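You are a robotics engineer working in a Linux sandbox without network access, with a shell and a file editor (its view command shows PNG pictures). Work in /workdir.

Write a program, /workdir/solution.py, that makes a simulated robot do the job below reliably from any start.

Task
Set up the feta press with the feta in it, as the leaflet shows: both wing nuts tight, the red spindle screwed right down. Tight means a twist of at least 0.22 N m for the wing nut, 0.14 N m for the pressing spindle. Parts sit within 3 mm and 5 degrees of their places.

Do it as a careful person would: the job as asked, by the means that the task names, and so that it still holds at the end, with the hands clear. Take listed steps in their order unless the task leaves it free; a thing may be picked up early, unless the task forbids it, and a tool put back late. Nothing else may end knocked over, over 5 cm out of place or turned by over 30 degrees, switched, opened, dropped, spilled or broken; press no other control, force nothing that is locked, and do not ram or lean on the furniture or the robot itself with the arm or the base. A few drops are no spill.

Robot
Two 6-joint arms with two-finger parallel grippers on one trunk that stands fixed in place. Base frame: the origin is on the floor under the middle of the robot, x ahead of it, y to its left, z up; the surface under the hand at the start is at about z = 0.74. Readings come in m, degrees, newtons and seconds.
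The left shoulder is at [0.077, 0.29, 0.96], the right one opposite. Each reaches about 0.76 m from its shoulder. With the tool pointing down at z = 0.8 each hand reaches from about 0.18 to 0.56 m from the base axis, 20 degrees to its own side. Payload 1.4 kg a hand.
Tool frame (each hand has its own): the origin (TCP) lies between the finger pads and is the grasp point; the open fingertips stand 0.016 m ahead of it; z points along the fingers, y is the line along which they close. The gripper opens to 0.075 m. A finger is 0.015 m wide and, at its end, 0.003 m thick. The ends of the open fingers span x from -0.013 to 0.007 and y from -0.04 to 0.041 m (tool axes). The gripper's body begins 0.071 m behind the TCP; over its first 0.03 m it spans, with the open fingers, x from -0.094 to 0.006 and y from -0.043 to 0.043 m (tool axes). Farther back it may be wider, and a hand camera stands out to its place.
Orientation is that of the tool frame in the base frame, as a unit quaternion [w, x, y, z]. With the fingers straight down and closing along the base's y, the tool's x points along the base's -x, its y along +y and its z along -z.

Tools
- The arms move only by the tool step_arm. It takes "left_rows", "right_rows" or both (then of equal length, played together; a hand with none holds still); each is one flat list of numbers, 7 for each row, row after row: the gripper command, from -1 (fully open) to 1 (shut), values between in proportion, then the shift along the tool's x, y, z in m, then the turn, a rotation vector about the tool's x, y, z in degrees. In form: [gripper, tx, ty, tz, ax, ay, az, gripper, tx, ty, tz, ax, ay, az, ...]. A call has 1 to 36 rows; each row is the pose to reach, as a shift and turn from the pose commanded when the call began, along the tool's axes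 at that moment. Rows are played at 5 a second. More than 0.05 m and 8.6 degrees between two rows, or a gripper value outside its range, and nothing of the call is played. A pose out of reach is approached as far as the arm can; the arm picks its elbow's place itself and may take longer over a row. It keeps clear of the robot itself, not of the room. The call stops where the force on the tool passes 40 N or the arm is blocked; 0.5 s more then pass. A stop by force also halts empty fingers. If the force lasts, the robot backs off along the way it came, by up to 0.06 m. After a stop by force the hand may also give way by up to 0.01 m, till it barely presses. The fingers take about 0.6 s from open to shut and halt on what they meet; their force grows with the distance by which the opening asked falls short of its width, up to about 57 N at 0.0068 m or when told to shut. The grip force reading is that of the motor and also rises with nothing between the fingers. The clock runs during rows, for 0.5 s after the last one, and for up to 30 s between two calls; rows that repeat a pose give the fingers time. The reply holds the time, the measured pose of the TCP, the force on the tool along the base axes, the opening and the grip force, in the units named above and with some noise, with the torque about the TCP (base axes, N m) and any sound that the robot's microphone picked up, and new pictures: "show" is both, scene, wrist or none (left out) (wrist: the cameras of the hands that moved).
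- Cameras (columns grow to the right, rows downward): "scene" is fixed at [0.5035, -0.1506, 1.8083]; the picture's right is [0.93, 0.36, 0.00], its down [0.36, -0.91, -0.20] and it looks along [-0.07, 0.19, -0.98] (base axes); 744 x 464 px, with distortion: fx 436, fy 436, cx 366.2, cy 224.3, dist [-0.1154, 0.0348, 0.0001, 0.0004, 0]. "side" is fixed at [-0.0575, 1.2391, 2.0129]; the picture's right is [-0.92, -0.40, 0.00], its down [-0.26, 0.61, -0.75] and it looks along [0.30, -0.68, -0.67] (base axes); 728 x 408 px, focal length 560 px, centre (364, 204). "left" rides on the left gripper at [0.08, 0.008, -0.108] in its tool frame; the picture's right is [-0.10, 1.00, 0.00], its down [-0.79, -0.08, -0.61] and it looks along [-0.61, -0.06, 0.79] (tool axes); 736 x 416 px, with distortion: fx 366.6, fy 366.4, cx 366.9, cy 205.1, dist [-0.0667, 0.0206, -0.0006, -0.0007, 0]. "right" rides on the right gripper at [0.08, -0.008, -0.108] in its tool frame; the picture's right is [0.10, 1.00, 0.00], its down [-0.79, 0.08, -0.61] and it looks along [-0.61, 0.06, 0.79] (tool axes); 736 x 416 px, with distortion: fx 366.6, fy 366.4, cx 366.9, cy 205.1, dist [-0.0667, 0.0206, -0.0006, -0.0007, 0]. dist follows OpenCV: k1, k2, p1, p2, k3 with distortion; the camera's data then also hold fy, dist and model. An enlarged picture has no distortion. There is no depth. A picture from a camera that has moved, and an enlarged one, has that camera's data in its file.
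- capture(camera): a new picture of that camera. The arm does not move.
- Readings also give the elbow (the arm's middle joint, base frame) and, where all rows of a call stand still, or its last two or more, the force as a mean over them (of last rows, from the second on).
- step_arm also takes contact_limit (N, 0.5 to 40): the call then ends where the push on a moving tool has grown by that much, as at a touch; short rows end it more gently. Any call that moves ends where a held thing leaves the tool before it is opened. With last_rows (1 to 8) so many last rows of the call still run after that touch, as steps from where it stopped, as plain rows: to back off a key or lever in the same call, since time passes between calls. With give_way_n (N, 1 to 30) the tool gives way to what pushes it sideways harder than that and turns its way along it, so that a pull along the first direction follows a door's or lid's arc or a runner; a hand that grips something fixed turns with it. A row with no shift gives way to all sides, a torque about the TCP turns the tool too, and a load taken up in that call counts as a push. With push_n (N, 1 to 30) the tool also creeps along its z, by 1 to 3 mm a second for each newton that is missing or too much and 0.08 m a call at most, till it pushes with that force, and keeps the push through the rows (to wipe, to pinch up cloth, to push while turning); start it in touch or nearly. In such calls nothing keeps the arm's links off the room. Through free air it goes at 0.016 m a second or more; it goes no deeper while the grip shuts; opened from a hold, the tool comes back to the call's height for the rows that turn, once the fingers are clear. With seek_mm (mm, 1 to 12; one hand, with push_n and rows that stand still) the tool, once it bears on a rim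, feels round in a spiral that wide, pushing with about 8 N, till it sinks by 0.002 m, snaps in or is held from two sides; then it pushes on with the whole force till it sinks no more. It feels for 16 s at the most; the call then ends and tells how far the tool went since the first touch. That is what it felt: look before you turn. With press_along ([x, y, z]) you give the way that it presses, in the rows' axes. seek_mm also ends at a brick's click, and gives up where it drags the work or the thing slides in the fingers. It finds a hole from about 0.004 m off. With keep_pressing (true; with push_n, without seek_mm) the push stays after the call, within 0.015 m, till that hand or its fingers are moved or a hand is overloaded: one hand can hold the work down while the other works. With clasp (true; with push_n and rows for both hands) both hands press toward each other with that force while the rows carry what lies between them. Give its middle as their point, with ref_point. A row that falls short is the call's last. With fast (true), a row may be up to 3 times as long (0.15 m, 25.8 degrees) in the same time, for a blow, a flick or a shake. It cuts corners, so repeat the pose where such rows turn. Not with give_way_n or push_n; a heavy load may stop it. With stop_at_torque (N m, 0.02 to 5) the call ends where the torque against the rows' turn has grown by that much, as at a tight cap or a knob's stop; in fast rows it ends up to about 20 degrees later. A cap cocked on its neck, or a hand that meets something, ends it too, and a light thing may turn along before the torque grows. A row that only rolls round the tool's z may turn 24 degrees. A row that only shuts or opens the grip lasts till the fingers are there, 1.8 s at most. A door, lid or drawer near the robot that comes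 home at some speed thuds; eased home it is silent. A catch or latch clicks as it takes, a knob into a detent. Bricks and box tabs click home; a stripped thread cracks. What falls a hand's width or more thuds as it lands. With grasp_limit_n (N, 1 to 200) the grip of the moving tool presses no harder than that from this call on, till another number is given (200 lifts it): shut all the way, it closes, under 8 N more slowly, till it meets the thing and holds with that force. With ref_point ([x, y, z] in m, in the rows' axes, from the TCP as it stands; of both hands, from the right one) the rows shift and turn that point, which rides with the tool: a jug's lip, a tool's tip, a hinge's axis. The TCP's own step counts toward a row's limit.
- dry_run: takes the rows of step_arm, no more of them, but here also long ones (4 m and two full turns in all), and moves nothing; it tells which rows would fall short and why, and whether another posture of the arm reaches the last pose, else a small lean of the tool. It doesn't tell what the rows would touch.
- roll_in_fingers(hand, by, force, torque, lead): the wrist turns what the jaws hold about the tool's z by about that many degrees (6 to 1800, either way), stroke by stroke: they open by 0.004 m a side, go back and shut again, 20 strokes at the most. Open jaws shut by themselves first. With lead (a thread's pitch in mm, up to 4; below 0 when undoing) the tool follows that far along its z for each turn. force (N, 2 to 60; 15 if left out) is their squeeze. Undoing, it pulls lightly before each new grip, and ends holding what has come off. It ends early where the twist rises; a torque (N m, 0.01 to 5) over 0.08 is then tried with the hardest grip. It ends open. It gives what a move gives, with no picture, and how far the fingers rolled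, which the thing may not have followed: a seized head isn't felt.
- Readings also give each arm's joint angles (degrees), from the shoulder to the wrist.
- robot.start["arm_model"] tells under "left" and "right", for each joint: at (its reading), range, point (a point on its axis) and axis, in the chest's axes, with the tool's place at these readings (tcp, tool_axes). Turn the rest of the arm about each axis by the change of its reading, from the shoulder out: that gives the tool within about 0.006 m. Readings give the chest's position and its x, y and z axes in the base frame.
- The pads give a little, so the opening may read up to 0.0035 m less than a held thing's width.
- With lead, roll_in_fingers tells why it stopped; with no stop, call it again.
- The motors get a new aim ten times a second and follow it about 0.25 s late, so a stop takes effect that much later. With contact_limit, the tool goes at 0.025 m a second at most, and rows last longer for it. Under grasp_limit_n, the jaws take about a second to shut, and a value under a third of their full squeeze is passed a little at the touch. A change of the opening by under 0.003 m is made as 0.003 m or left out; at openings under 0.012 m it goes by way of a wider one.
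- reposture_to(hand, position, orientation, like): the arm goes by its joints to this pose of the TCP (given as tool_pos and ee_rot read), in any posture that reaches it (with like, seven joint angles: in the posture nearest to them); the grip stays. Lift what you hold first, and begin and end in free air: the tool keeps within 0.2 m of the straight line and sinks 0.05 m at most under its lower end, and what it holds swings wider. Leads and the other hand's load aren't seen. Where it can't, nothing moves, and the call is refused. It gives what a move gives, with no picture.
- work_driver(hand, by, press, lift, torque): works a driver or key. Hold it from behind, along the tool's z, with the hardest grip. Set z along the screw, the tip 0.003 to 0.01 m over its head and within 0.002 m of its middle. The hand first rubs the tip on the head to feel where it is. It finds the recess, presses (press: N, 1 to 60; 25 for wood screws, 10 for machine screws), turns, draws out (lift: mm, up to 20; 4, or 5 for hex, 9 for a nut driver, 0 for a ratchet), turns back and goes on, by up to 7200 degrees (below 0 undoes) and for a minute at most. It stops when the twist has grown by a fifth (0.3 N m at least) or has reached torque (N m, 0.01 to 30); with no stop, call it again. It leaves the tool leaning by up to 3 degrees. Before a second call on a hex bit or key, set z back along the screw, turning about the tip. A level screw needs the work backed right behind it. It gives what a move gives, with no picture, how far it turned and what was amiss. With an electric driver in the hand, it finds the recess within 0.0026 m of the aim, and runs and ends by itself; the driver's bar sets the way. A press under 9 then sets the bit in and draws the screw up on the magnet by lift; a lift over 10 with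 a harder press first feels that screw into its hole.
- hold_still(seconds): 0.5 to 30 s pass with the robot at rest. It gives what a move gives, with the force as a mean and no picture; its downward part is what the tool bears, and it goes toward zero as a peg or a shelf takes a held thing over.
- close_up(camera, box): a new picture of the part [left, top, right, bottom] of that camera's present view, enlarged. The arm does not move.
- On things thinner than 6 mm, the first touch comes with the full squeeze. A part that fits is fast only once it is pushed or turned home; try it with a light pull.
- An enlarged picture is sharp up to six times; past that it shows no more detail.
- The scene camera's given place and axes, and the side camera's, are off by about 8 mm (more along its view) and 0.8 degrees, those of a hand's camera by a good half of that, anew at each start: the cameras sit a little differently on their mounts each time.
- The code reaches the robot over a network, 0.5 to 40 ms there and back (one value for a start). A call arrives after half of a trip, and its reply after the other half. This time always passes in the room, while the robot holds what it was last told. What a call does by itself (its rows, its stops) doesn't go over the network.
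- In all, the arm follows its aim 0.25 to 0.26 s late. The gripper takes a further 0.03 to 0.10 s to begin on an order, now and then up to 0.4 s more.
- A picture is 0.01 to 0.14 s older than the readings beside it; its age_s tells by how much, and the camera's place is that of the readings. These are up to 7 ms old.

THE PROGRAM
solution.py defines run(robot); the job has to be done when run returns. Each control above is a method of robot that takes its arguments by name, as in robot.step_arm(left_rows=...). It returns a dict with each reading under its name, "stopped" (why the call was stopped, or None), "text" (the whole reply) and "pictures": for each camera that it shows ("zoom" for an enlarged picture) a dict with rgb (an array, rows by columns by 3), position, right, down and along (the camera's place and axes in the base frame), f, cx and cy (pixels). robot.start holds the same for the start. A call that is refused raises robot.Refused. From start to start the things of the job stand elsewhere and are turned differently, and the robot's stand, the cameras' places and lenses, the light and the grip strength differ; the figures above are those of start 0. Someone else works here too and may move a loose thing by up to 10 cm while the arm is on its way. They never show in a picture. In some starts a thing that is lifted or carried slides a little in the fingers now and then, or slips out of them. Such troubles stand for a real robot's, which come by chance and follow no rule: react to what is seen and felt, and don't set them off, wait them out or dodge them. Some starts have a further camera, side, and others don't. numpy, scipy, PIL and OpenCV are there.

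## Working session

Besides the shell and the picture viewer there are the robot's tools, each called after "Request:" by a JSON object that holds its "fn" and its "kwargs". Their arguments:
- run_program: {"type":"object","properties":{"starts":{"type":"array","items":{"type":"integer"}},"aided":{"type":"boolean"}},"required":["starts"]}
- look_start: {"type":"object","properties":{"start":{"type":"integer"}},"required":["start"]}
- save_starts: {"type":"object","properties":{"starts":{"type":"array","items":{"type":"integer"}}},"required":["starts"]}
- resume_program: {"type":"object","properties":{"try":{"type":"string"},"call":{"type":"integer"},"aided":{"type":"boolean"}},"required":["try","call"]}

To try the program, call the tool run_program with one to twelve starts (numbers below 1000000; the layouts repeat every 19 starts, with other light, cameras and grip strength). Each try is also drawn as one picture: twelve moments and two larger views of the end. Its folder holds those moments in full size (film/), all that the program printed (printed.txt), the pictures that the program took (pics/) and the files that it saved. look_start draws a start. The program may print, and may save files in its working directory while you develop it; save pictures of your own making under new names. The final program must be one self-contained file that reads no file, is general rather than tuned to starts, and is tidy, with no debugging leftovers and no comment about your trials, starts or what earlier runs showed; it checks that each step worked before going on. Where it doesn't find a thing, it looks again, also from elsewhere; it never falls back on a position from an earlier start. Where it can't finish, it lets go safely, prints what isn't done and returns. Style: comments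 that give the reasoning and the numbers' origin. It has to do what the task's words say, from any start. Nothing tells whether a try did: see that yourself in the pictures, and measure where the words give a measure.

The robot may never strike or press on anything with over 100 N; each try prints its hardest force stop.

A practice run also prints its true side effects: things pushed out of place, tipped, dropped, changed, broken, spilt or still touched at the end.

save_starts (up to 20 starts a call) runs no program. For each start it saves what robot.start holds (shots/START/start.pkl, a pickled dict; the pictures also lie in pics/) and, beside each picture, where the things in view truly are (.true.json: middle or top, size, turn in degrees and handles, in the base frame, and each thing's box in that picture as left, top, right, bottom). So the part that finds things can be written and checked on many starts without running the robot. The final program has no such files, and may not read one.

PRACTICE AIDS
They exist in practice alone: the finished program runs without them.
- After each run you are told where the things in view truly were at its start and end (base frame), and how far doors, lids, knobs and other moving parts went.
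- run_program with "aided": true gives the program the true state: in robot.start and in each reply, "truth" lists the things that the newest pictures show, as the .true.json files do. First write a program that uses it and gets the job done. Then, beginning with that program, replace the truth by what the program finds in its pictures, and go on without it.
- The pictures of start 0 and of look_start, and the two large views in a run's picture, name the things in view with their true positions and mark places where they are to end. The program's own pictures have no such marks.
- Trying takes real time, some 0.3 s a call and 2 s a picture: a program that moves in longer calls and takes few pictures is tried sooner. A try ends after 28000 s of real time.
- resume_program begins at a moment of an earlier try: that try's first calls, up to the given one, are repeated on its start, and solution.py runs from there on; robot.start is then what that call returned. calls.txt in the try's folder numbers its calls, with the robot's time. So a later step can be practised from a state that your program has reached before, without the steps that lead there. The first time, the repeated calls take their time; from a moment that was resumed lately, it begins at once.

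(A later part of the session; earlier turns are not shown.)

Request:
{"fn": "run_program", "kwargs": {"starts": [0,2,5,7,12,14,17,18], "aided": true}}

```text
start 0: the program ran to its end; ended at 34 s after 25 calls; force stops 0; side effects: none; picture: runs/007_start0/film.png
truly, at the start (base frame, m): press base middle [0.544, 0.073, 0.807], turned 174.0 degrees; drip tray middle [0.62, 0.324, 0.761], turned -80.0 degrees; drain plate middle [0.5, 0.304, 0.766], turned -80.0 degrees; cheese mould middle [0.36, 0.324, 0.779], turned 87.0 degrees; feta block middle [0.544, -0.147, 0.772], turned -89.0 degrees; pressing plate middle [0.381, -0.139, 0.767], turned 13.0 degrees; cross bar middle [0.63, -0.196, 0.769], turned -89.0 degrees; spacer tube middle [0.439, 0.425, 0.795], turned -80.0 degrees; spacer tube middle [0.538, 0.442, 0.795], turned -80.0 degrees; wing nut middle [0.472, -0.279, 0.76], turned 38.0 degrees; wing nut middle [0.408, -0.292, 0.76], turned 7.0 degrees; pressing spindle middle [0.571, -0.251, 0.783], turned -123.0 degrees; green prep board middle [0.51, -0.197, 0.757], turned -89.0 degrees; white prep board middle [0.504, 0.34, 0.753], turned -80.0 degrees
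truly, at the end (base frame, m): press base middle [0.544, 0.073, 0.807], turned 174.0 degrees; drip tray middle [0.62, 0.324, 0.761], turned -80.0 degrees; drain plate middle [0.5, 0.304, 0.766], turned -80.0 degrees; cheese mould middle [0.36, 0.324, 0.779], turned 87.0 degrees; feta block middle [0.544, -0.147, 0.772], turned -89.0 degrees; pressing plate middle [0.381, -0.139, 0.767], turned 13.0 degrees; cross bar middle [0.63, -0.196, 0.769], turned -89.0 degrees; spacer tube middle [0.439, 0.425, 0.795], turned -80.0 degrees; spacer tube middle [0.538, 0.442, 0.795], turned -80.0 degrees; wing nut middle [0.472, -0.279, 0.76], turned 38.0 degrees; wing nut middle [0.408, -0.292, 0.76], turned 7.0 degrees; pressing spindle middle [0.571, -0.251, 0.783], turned -123.0 degrees

start 2: the program ran to its end; ended at 34 s after 26 calls; force stops 0; side effects: none; picture: runs/007_start2/film.png
truly, at the start (base frame, m): press base middle [0.417, 0.095, 0.807], turned 14.0 degrees; drip tray middle [0.536, 0.306, 0.761], turned -89.0 degrees; drain plate middle [0.414, 0.303, 0.766], turned -89.0 degrees; cheese mould middle [0.275, 0.266, 0.779], turned 76.0 degrees; feta block middle [0.426, -0.098, 0.772], turned -89.0 degrees; pressing plate middle [0.268, -0.068, 0.767], turned 6.0 degrees; cross bar middle [0.511, -0.147, 0.769], turned -89.0 degrees; spacer tube middle [0.371, 0.433, 0.795], turned -89.0 degrees; spacer tube middle [0.471, 0.434, 0.795], turned -89.0 degrees; wing nut middle [0.352, -0.219, 0.763], turned -89.0 degrees; wing nut middle [0.296, -0.24, 0.76], turned 168.0 degrees; pressing spindle middle [0.407, -0.258, 0.773], turned 141.0 degrees; green prep board middle [0.391, -0.148, 0.757], turned -89.0 degrees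; white prep board middle [0.423, 0.339, 0.753], turned -89.0 degrees; feta press leaflet middle [0.734, 0.063, 0.873], turned -82.0 degrees; red lead middle [0.556, -0.41, 0.743]
truly, at the end (base frame, m): press base middle [0.417, 0.095, 0.807], turned 14.0 degrees; drip tray middle [0.536, 0.306, 0.761], turned -89.0 degrees; drain plate middle [0.414, 0.303, 0.766], turned -89.0 degrees; cheese mould middle [0.275, 0.266, 0.779], turned 76.0 degrees; feta block middle [0.426, -0.098, 0.772], turned -89.0 degrees; pressing plate middle [0.268, -0.068, 0.767], turned 6.0 degrees; cross bar middle [0.511, -0.147, 0.769], turned -89.0 degrees; spacer tube middle [0.371, 0.433, 0.795], turned -89.0 degrees; spacer tube middle [0.471, 0.434, 0.795], turned -89.0 degrees; wing nut middle [0.352, -0.219, 0.763], turned -89.0 degrees; wing nut middle [0.296, -0.24, 0.76], turned 168.0 degrees; pressing spindle middle [0.407, -0.258, 0.773], turned 141.0 degrees

start 5: the program ran to its end; ended at 33 s after 25 calls; force stops 0; side effects: none; picture: runs/007_start5/film.png
truly, at the start (base frame, m): press base middle [0.426, 0.118, 0.807], turned 19.0 degrees; drip tray middle [0.519, 0.356, 0.761], turned -92.0 degrees; drain plate middle [0.397, 0.36, 0.766], turned -92.0 degrees; cheese mould middle [0.272, 0.354, 0.779], turned 162.0 degrees; feta block middle [0.446, -0.085, 0.772], turned 99.0 degrees; pressing plate middle [0.327, -0.036, 0.765], turned -18.0 degrees; cross bar middle [0.544, -0.184, 0.769], turned -94.0 degrees; spacer tube middle [0.361, 0.492, 0.795], turned -92.0 degrees; spacer tube middle [0.461, 0.488, 0.795], turned -92.0 degrees; wing nut middle [0.38, -0.244, 0.763], turned -94.0 degrees; wing nut middle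 [0.29, -0.236, 0.76], turned 161.0 degrees; pressing spindle middle [0.46, -0.249, 0.783], turned -94.0 degrees; white prep board middle [0.408, 0.395, 0.753], turned -92.0 degrees; green prep board middle [0.424, -0.177, 0.757], turned -94.0 degrees
truly, at the end (base frame, m): press base middle [0.426, 0.118, 0.807], turned 19.0 degrees; drip tray middle [0.519, 0.356, 0.761], turned -92.0 degrees; drain plate middle [0.397, 0.36, 0.766], turned -92.0 degrees; cheese mould middle [0.272, 0.354, 0.779], turned 162.0 degrees; feta block middle [0.446, -0.085, 0.772], turned 99.0 degrees; pressing plate middle [0.327, -0.036, 0.765], turned -18.0 degrees; cross bar middle [0.544, -0.184, 0.769], turned -94.0 degrees; spacer tube middle [0.361, 0.492, 0.795], turned -92.0 degrees; spacer tube middle [0.461, 0.488, 0.795], turned -92.0 degrees; wing nut middle [0.38, -0.244, 0.763], turned -94.0 degrees; wing nut middle [0.29, -0.236, 0.76], turned 161.0 degrees; pressing spindle middle [0.46, -0.249, 0.783], turned -94.0 degrees; white prep board middle [0.408, 0.395, 0.753], turned -92.0 degrees

start 7: the program ran to its end; ended at 32 s after 23 calls; force stops 0; side effects: none; picture: runs/007_start7/film.png
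truly, at the start (base frame, m): press base middle [0.525, 0.189, 0.807], turned -165.0 degrees; drip tray middle [0.63, 0.483, 0.761], turned 0.0 degrees; drain plate middle [0.471, 0.406, 0.766], turned -90.0 degrees; cheese mould middle [0.351, 0.519, 0.779], turned 60.0 degrees; feta block middle [0.528, -0.019, 0.772], turned -86.0 degrees; pressing plate middle [0.325, -0.217, 0.763], turned 98.0 degrees; cross bar middle [0.616, -0.063, 0.769], turned -86.0 degrees; spacer tube middle [0.431, 0.537, 0.795], turned -90.0 degrees; spacer tube middle [0.531, 0.536, 0.795], turned -90.0 degrees; wing nut middle [0.459, -0.072, 0.76], turned -70.0 degrees; wing nut middle [0.391, -0.148, 0.763], turned -86.0 degrees; pressing spindle middle [0.553, -0.111, 0.773], turned 94.0 degrees; white prep board middle [0.481, 0.441, 0.753], turned -90.0 degrees; red lead middle [0.656, -0.36, 0.743]; blue lead middle [0.656, -0.51, 0.743]
truly, at the end (base frame, m): press base middle [0.525, 0.189, 0.807], turned -165.0 degrees; drip tray middle [0.63, 0.483, 0.761], turned 0.0 degrees; drain plate middle [0.471, 0.406, 0.766], turned -90.0 degrees; cheese mould middle [0.351, 0.519, 0.779], turned 60.0 degrees; feta block middle [0.528, -0.019, 0.772], turned -86.0 degrees; pressing plate middle [0.325, -0.217, 0.763], turned 98.0 degrees; cross bar middle [0.616, -0.063, 0.769], turned -86.0 degrees; spacer tube middle [0.431, 0.537, 0.795], turned -90.0 degrees; spacer tube middle [0.531, 0.536, 0.795], turned -90.0 degrees; wing nut middle [0.459, -0.072, 0.76], turned -70.0 degrees; wing nut middle [0.391, -0.148, 0.763], turned -86.0 degrees; pressing spindle middle [0.553, -0.111, 0.773], turned 94.0 degrees

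start 12: the program ran to its end; ended at 33 s after 29 calls; force stops 0; side effects: none; picture: runs/007_start12/film.png
truly, at the start (base frame, m): press base middle [0.466, 0.125, 0.807], turned -4.0 degrees; drip tray middle [0.638, 0.373, 0.759], turned -149.0 degrees; drain plate middle [0.447, 0.3, 0.766], turned -90.0 degrees; cheese mould middle [0.309, 0.275, 0.779], turned 12.0 degrees; feta block middle [0.297, -0.223, 0.767], turned 92.0 degrees; pressing plate middle [0.36, -0.083, 0.765], turned -84.0 degrees; cross bar middle [0.601, -0.206, 0.769], turned -86.0 degrees; spacer tube middle [0.407, 0.43, 0.795], turned -90.0 degrees; spacer tube middle [0.507, 0.43, 0.795], turned -90.0 degrees; wing nut middle [0.417, -0.196, 0.76], turned 175.0 degrees; wing nut middle [0.396, -0.237, 0.76], turned 11.0 degrees; pressing spindle middle [0.507, -0.248, 0.773], turned -72.0 degrees; green prep board middle [0.481, -0.214, 0.757], turned -86.0 degrees; white prep board middle [0.457, 0.335, 0.753], turned -90.0 degrees
truly, at the end (base frame, m): press base middle [0.466, 0.125, 0.807], turned -4.0 degrees; drip tray middle [0.638, 0.373, 0.759], turned -149.0 degrees; drain plate middle [0.447, 0.3, 0.766], turned -90.0 degrees; cheese mould middle [0.309, 0.275, 0.779], turned 12.0 degrees; feta block middle [0.297, -0.223, 0.767], turned 92.0 degrees; pressing plate middle [0.36, -0.083, 0.765], turned -84.0 degrees; cross bar middle [0.601, -0.206, 0.769], turned -86.0 degrees; spacer tube middle [0.407, 0.43, 0.795], turned -90.0 degrees; spacer tube middle [0.507, 0.43, 0.795], turned -90.0 degrees; wing nut middle [0.417, -0.196, 0.76], turned 175.0 degrees; wing nut middle [0.396, -0.237, 0.76], turned 11.0 degrees; pressing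 spindle middle [0.507, -0.248, 0.773], turned -72.0 degrees

start 14: the program ran to its end; ended at 34 s after 25 calls; force stops 0; side effects: none; picture: runs/007_start14/film.png
truly, at the start (base frame, m): press base middle [0.507, 0.08, 0.807], turned -24.0 degrees; drip tray middle [0.614, 0.296, 0.761], turned -102.0 degrees; drain plate middle [0.495, 0.321, 0.766], turned -102.0 degrees; cheese mould middle [0.369, 0.335, 0.779], turned 105.0 degrees; feta block middle [0.304, -0.283, 0.76], turned -76.0 degrees; pressing plate middle [0.329, -0.127, 0.767], turned 57.0 degrees; cross bar middle [0.615, -0.199, 0.769], turned -82.0 degrees; spacer tube middle [0.482, 0.456, 0.795], turned -102.0 degrees; spacer tube middle [0.579, 0.436, 0.795], turned -102.0 degrees; wing nut middle [0.506, -0.196, 0.76], turned 83.0 degrees; wing nut middle [0.399, -0.255, 0.76], turned 170.0 degrees; pressing spindle middle [0.562, -0.304, 0.773], turned 108.0 degrees; green prep board middle [0.496, -0.215, 0.757], turned -82.0 degrees; white prep board middle [0.511, 0.353, 0.753], turned -102.0 degrees
truly, at the end (base frame, m): press base middle [0.507, 0.08, 0.807], turned -24.0 degrees; drip tray middle [0.614, 0.296, 0.761], turned -102.0 degrees; drain plate middle [0.495, 0.321, 0.766], turned -102.0 degrees; cheese mould middle [0.369, 0.335, 0.779], turned 105.0 degrees; feta block middle [0.304, -0.283, 0.76], turned -76.0 degrees; pressing plate middle [0.329, -0.127, 0.767], turned 57.0 degrees; cross bar middle [0.615, -0.199, 0.769], turned -82.0 degrees; spacer tube middle [0.482, 0.456, 0.795], turned -102.0 degrees; spacer tube middle [0.579, 0.436, 0.795], turned -102.0 degrees; wing nut middle [0.506, -0.196, 0.76], turned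 83.0 degrees; wing nut middle [0.399, -0.255, 0.76], turned 170.0 degrees; pressing spindle middle [0.562, -0.304, 0.773], turned 108.0 degrees

start 17: the program ran to its end; ended at 33 s after 23 calls; force stops 0; side effects: none; picture: runs/007_start17/film.png
truly, at the start (base frame, m): press base middle [0.45, 0.025, 0.807], turned -94.0 degrees; drip tray middle [0.559, 0.322, 0.761], turned -76.0 degrees; drain plate middle [0.395, 0.268, 0.766], turned 89.0 degrees; cheese mould middle [0.256, 0.385, 0.779], turned -123.0 degrees; feta block middle [0.268, -0.234, 0.772], turned 82.0 degrees; pressing plate middle [0.409, -0.195, 0.767], turned 20.0 degrees; cross bar middle [0.547, -0.243, 0.769], turned -87.0 degrees; spacer tube middle [0.349, 0.377, 0.795], turned -91.0 degrees; spacer tube middle [0.449, 0.376, 0.795], turned -91.0 degrees; wing nut middle [0.385, -0.346, 0.76], turned 51.0 degrees; wing nut middle [0.354, -0.293, 0.76], turned 31.0 degrees; pressing spindle middle [0.471, -0.317, 0.783], turned -87.0 degrees; green prep board middle [0.427, -0.25, 0.757], turned -87.0 degrees; white prep board middle [0.398, 0.282, 0.753], turned -91.0 degrees
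truly, at the end (base frame, m): press base middle [0.45, 0.025, 0.807], turned -94.0 degrees; drip tray middle [0.559, 0.322, 0.761], turned -76.0 degrees; drain plate middle [0.395, 0.268, 0.766], turned 89.0 degrees; cheese mould middle [0.256, 0.385, 0.779], turned -123.0 degrees; feta block middle [0.268, -0.234, 0.772], turned 82.0 degrees; pressing plate middle [0.409, -0.195, 0.767], turned 20.0 degrees; cross bar middle [0.547, -0.243, 0.769], turned -87.0 degrees; spacer tube middle [0.349, 0.377, 0.795], turned -91.0 degrees; spacer tube middle [0.449, 0.376, 0.795], turned -91.0 degrees; wing nut middle [0.385, -0.346, 0.76], turned 51.0 degrees; wing nut middle [0.354, -0.293, 0.76], turned 31.0 degrees; pressing spindle middle [0.471, -0.317, 0.783], turned -87.0 degrees

start 18: the program ran to its end; ended at 33 s after 23 calls; force stops 0; side effects: none; picture: runs/007_start18/film.png
truly, at the start (base frame, m): press base middle [0.409, -0.007, 0.807], turned 2.0 degrees; drip tray middle [0.473, 0.206, 0.761], turned -97.0 degrees; drain plate middle [0.336, 0.253, 0.766], turned 118.0 degrees; cheese mould middle [0.536, 0.344, 0.776], turned 164.0 degrees; feta block middle [0.409, -0.228, 0.772], turned -95.0 degrees; pressing plate middle [0.251, -0.199, 0.767], turned 109.0 degrees; cross bar middle [0.489, -0.285, 0.769], turned -95.0 degrees; spacer tube middle [0.328, 0.354, 0.795], turned -97.0 degrees; spacer tube middle [0.427, 0.342, 0.795], turned -97.0 degrees; wing nut middle [0.304, -0.301, 0.76], turned 9.0 degrees; wing nut middle [0.241, -0.311, 0.76], turned 42.0 degrees; pressing spindle middle [0.411, -0.396, 0.773], turned 133.0 degrees; white prep board middle [0.366, 0.254, 0.753], turned -97.0 degrees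; green prep board middle [0.37, -0.275, 0.757], turned -95.0 degrees; feta press leaflet middle [0.675, 0.028, 0.873], turned -91.0 degrees
truly, at the end (base frame, m): press base middle [0.409, -0.007, 0.807], turned 2.0 degrees; drip tray middle [0.473, 0.206, 0.761], turned -97.0 degrees; drain plate middle [0.336, 0.253, 0.766], turned 118.0 degrees; cheese mould middle [0.536, 0.344, 0.776], turned 164.0 degrees; feta block middle [0.409, -0.228, 0.772], turned -95.0 degrees; pressing plate middle [0.251, -0.199, 0.767], turned 109.0 degrees; cross bar middle [0.489, -0.285, 0.769], turned -95.0 degrees; spacer tube middle [0.328, 0.354, 0.795], turned -97.0 degrees; spacer tube middle [0.427, 0.342, 0.795], turned -97.0 degrees; wing nut middle [0.304, -0.301, 0.76], turned 9.0 degrees; wing nut middle [0.241, -0.311, 0.76], turned 42.0 degrees; pressing spindle middle [0.411, -0.396, 0.773], turned 133.0 degrees
```

```bash
cd /workdir; for d in runs/007*; do stat -c '%y %n' $d/solution.py $d/survey.pkl | cut -c12-19,36-; done | paste - -; df -h /workdir | tail -1
```

```text
23:56:05 runs/007_start0/solution.py	23:56:55 runs/007_start0/survey.pkl
23:55:23 runs/007_start12/solution.py	23:56:22 runs/007_start12/survey.pkl
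23:55:57 runs/007_start14/solution.py	23:56:48 runs/007_start14/survey.pkl
23:55:26 runs/007_start17/solution.py	23:56:19 runs/007_start17/survey.pkl
23:56:00 runs/007_start18/solution.py	23:56:50 runs/007_start18/survey.pkl
23:55:27 runs/007_start2/solution.py	23:56:24 runs/007_start2/survey.pkl
23:56:01 runs/007_start5/solution.py	23:56:52 runs/007_start5/survey.pkl
23:55:31 runs/007_start7/solution.py	23:56:26 runs/007_start7/survey.pkl
/dev/vda        252G  2.1G   80G   3% /
```

```bash
cd /workdir && ls -la . dev dev/src runs && wc -l dev/*.py dev/src/*.py
```

```text
.:
total 36
drwxr-xr-x  7 agent agent 4096 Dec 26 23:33 .
drwxr-xr-x 22 root  root  4096 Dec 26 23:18 ..
drwxr-xr-x  4 agent agent 4096 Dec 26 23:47 dev
drwxr-xr-x  2 agent agent 4096 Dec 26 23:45 pics
drwxr-xr-x 16 agent agent 4096 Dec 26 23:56 runs
drwxr-xr-x 21 agent agent 4096 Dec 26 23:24 shots
-rw-r--r--  1 agent agent 1426 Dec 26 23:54 solution.py
drwxr-xr-x  3 agent agent 4096 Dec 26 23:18 start0

dev:
total 96
drwxr-xr-x 4 agent agent  4096 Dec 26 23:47 .
drwxr-xr-x 7 agent agent  4096 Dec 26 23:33 ..
drwxr-xr-x 2 agent agent  4096 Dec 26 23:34 __pycache__
-rw-r--r-- 1 agent agent  6944 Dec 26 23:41 ba0.py
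-rw-r--r-- 1 agent agent 24986 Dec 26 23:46 ba1.pkl
-rw-r--r-- 1 agent agent  5735 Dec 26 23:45 ba1.py
-rw-r--r-- 1 agent agent  1687 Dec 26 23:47 err0.py
-rw-r--r-- 1 agent agent   880 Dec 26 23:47 err1.py
-rw-r--r-- 1 agent agent  1580 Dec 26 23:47 err2.py
-rw-r--r-- 1 agent agent  2231 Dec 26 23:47 err3.py
-rw-r--r-- 1 agent agent  8166 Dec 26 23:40 lib0.py
-rw-r--r-- 1 agent agent  3407 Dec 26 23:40 mod0.py
-rw-r--r-- 1 agent agent   656 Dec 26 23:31 mont.py
drwxr-xr-x 2 agent agent  4096 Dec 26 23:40 src
-rw-r--r-- 1 agent agent  2556 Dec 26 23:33 x0.py

dev/src:
total 20
drwxr-xr-x 2 agent agent 4096 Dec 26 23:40 .
drwxr-xr-x 4 agent agent 4096 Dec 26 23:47 ..
-rw-r--r-- 1 agent agent 1807 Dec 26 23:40 p00_head.py
-rw-r--r-- 1 agent agent 6359 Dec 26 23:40 p10_shape.py

runs:
total 64
drwxr-xr-x 16 agent agent 4096 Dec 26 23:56 .
drwxr-xr-x  7 agent agent 4096 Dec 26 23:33 ..
drwxr-xr-x  4 agent agent 4096 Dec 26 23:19 001_start0
drwxr-xr-x  4 agent agent 4096 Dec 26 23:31 003_start0
drwxr-xr-x  4 agent agent 4096 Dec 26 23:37 004_start0
drwxr-xr-x  4 agent agent 4096 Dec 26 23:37 004_start4
drwxr-xr-x  4 agent agent 4096 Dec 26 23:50 005_start0
drwxr-xr-x  4 agent agent 4096 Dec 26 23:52 006_start0
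drwxr-xr-x  4 agent agent 4096 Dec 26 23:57 007_start0
drwxr-xr-x  4 agent agent 4096 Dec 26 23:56 007_start12
drwxr-xr-x  4 agent agent 4096 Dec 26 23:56 007_start14
drwxr-xr-x  4 agent agent 4096 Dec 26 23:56 007_start17
drwxr-xr-x  4 agent agent 4096 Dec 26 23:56 007_start18
drwxr-xr-x  4 agent agent 4096 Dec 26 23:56 007_start2
drwxr-xr-x  4 agent agent 4096 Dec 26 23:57 007_start5
drwxr-xr-x  4 agent agent 4096 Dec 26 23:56 007_start7
  116 dev/ba0.py
  114 dev/ba1.py
   27 dev/err0.py
   12 dev/err1.py
   24 dev/err2.py
   34 dev/err3.py
  204 dev/lib0.py
   52 dev/mod0.py
   12 dev/mont.py
   42 dev/x0.py
   78 dev/src/p00_head.py
  126 dev/src/p10_shape.py
  841 total
```

```bash
cd /workdir && cat dev/src/p00_head.py dev/src/p10_shape.py
```

```text
"""Sets up the feta press as its leaflet shows."""
import itertools

import cv2
import numpy as np
from scipy.spatial import ConvexHull
from scipy.spatial.transform import Rotation

MM = 0.001
DEG = np.pi / 180
HANDS = ("left", "right")
X, Y, Z = np.eye(3)


# --------------------------------------------------------------------------------------
# Poses
# --------------------------------------------------------------------------------------
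def rot(axis, degrees):
    return Rotation.from_rotvec(np.asarray(axis, float) * degrees * DEG).as_matrix()


def pose(p=(0, 0, 0), R=None):
    T = np.eye(4)
    T[:3, 3] = p
    if R is not None:
        T[:3, :3] = R
    return T


def inv(T):
    return pose(-T[:3, :3].T @ T[:3, 3], T[:3, :3].T)


def apply(T, points):
    return points @ T[:3, :3].T + T[:3, 3]


def unit(v):
    return v / np.maximum(np.linalg.norm(v, axis=-1, keepdims=True), 1e-12)


def rotvec(R):
    return Rotation.from_matrix(R).as_rotvec()


def nudge(T, d):
    """T shifted by d[:3] and turned about its own origin by d[3:], both along the outer axes."""
    return pose(T[:3, 3] + d[:3], Rotation.from_rotvec(d[3:]).as_matrix() @ T[:3, :3])


def gap(A, B):
    """The d for which nudge(A, d) is B."""
    return np.r_[B[:3, 3] - A[:3, 3], rotvec(B[:3, :3] @ A[:3, :3].T)]


def shifted(T, by):
    return pose(T[:3, 3] + by, T[:3, :3])


def yaw_of(T):
    return np.arctan2(T[1, 0], T[0, 0]) / DEG


def angle_between(a, b):
    return np.arccos(np.clip(np.dot(unit(a), unit(b)), -1, 1)) / DEG


def wrap(degrees, period=360.0):
    return (degrees + period / 2) % period - period / 2


def skew(v):
    return np.array([[0, -v[2], v[1]], [v[2], 0, -v[0]], [-v[1], v[0], 0]])


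DOWN = np.diag([-1.0, 1.0, -1.0])  # fingers down, closing along y, camera towards the robot


# --------------------------------------------------------------------------------------
# Shapes: unions of convex pieces, with the edges that a camera can see on them
# --------------------------------------------------------------------------------------
def ring(r, z, at=(0, 0), n=24):
    a = np.arange(n) * 2 * np.pi / n
    return np.c_[at[0] + r * np.cos(a), at[1] + r * np.sin(a), np.full(n, float(z))]


def rect(hx, hy, z, r=0.0, at=(0, 0)):
    """Outline of a rectangle with half sides hx, hy and corners of radius r."""
    turns = np.linspace(0, 90, 5) if r else [45.0]
    return np.array([[at[0] + sx * (hx - r) + r * np.cos((90 * k + a) * DEG),
                      at[1] + sy * (hy - r) + r * np.sin((90 * k + a) * DEG), z]
                     for k, (sx, sy) in enumerate([(1, 1), (-1, 1), (-1, -1), (1, -1)]) for a in turns])


def block(x, y, z):
    return np.array(list(itertools.product(x, y, z)), float)


def cylinder(r, z0, z1, at=(0, 0), top=None, n=24):
    return np.vstack([ring(r, z0, at, n), ring(top or r, z1, at, n)])


def soft_block(hx, hy, z0, z1, r):
    """A block with all edges rounded to radius r."""
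    return np.vstack([rect(hx - r + r * s, hy - r + r * s, z, max(r * s, 0.05))
                      for s, c in [(0.38, 0.92), (0.71, 0.71), (0.92, 0.38), (1.0, 0.0)]
                      for z in (z0 + r - r * c, z1 - r + r * c)] +
                     [rect(hx - r, hy - r, z, 0.05) for z in (z0, z1)])


def both_ways(points):
    return [points, points * [-1, -1, 1]]


class Shape:
    """pieces: (corner points in mm, colour) for each convex piece; marks: closed outlines in mm on
    upward faces (holes, slots, inlays); step: the spacing of the samples along edges, in mm."""

    def __init__(self, pieces, marks=(), step=3.0):
        self.corners = [p * MM for p, _ in pieces]
        self.colours = [c for _, c in pieces]
        hulls = [ConvexHull(p) for p in self.corners]
        self.planes = [np.unique(np.round(h.equations, 7), axis=0) for h in hulls]
        self.middles = np.array([(p.max(0) + p.min(0)) / 2 for p in self.corners])
        self.radii = np.array([np.linalg.norm(p - m, axis=1).max() for p, m in zip(self.corners, self.middles)])
        self.points = np.vstack([h.points[h.vertices] for h in hulls])
        self.middle = (self.points.max(0) + self.points.min(0)) / 2
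        self.radius = np.linalg.norm(self.points - self.middle, axis=1).max()
        self._sample_edges(hulls, marks, step * MM)
        self._sample_faces(hulls, 1.5 * step * MM)

    def _sample_edges(self, hulls, marks, step):
        rows = []

        def add(a, b, n1, n2, piece, carry):
            """Samples along a..b; carry hands the unused length on, so short facets aren't oversampled."""
            length = np.linalg.norm(b - a)
            n = int((length + carry) / step)
            for k in range(n):
                rows.append(np.r_[a + (b - a) * (k + 0.5) / n, (b - a) / length, n1, n2, piece])
            return length + carry - n * step

        for piece, h in enumerate(hulls):
            carry = step / 2
            for i, (corners, beside) in enumerate(zip(h.simplices, h.neighbors)):
                for k, j in enumerate(beside):
                    n1, n2 = h.equations[i, :3], h.equations[j, :3]
                    if j > i and n1 @ n2 < 0.9999:
                        a, b = h.points[np.delete(corners, k)]
                        carry = add(a, b, n1, n2, piece, carry)
        rows = np.array(rows)
        # A seam between two pieces is no edge: round a true one, less than half the space is solid.
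        side = np.cross(rows[:, 3:6], rows[:, 6:9])
        solid = sum(self.depth(rows[:, :3] + 0.2 * MM * (np.cos(a) * rows[:, 6:9] + np.sin(a) * side)) > 0
                    for a in (np.arange(36) + 0.5) * 10 * DEG)
        rows = list(rows[solid < 18])
        for outline in marks:
            carry = step / 2
            for a, b in zip(outline * MM, np.roll(outline, -1, 0) * MM):
                carry = add(a, b, Z, Z, -1, carry)
        rows = np.array(rows)
        self.at, self.along, self.n1, self.n2 = rows[:, :3], rows[:, 3:6], rows[:, 6:9], rows[:, 9:12]
        self.piece = rows[:, 12].astype(int)
        self.sharp = (np.sum(self.n1 * self.n2, 1) < np.cos(50 * DEG)) | (self.piece < 0)

    def _sample_faces(self, hulls, step):
        """Points spread over the outer surface, each with its normal and its piece."""
        rng = np.random.default_rng(0)
        rows = []
        for piece, h in enumerate(hulls):
            a, b, c = h.points[h.simplices].transpose(1, 0, 2)
            area = np.linalg.norm(np.cross(b - a, c - a), axis=1) / 2
            n = int(area.sum() / step ** 2) + 4
            k = np.searchsorted(np.cumsum(area), (np.arange(n) + 0.5) / n * area.sum())
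            w = rng.dirichlet([1, 1, 1], n)
            rows.append(np.c_[w[:, :1] * a[k] + w[:, 1:2] * b[k] + w[:, 2:] * c[k], h.equations[k, :3], np.full(n, piece)])
        rows = np.vstack(rows)
        rows = rows[self.depth(rows[:, :3] + 0.2 * MM * rows[:, 3:6]) < 0]
        self.skin, self.skin_normal, self.skin_piece = rows[:, :3], rows[:, 3:6], rows[:, 6].astype(int)

    def depth(self, points):
        """How far each point lies inside the shape; below zero, about its distance outside."""
        return np.max([-(points @ e[:, :3].T + e[:, 3]).max(1) for e in self.planes], 0)

    def hides(self, eye, points, margin):
        """Which of the points the shape, grown by margin, hides from the eye (all in its own frame)."""
        hidden = np.zeros(len(points), bool)
        rays = points - eye
        length = np.linalg.norm(rays, axis=1)
        to = self.middles - eye
        ahead = rays @ to.T / length[:, None]
        reach = self.radii + 2 * max(margin, 0)
        near = (np.sum(to ** 2, 1) - ahead ** 2 < reach ** 2) & (ahead - reach < length[:, None])
        for k in np.flatnonzero(near.any(0)):
            i = np.flatnonzero(near[:, k] & ~hidden)
            e = self.planes[k]
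            slope = rays[i] @ e[:, :3].T
            t = (margin - e[:, 3] - e[:, :3] @ eye) / np.where(np.abs(slope) < 1e-12, 1e-12, slope)
            enter = np.where(slope <= -1e-12, t, 0).max(1)
            leave = np.where(slope > -1e-12, t, 1).min(1)
            hidden[i] = enter < np.minimum(leave, 1)
        return hidden
```

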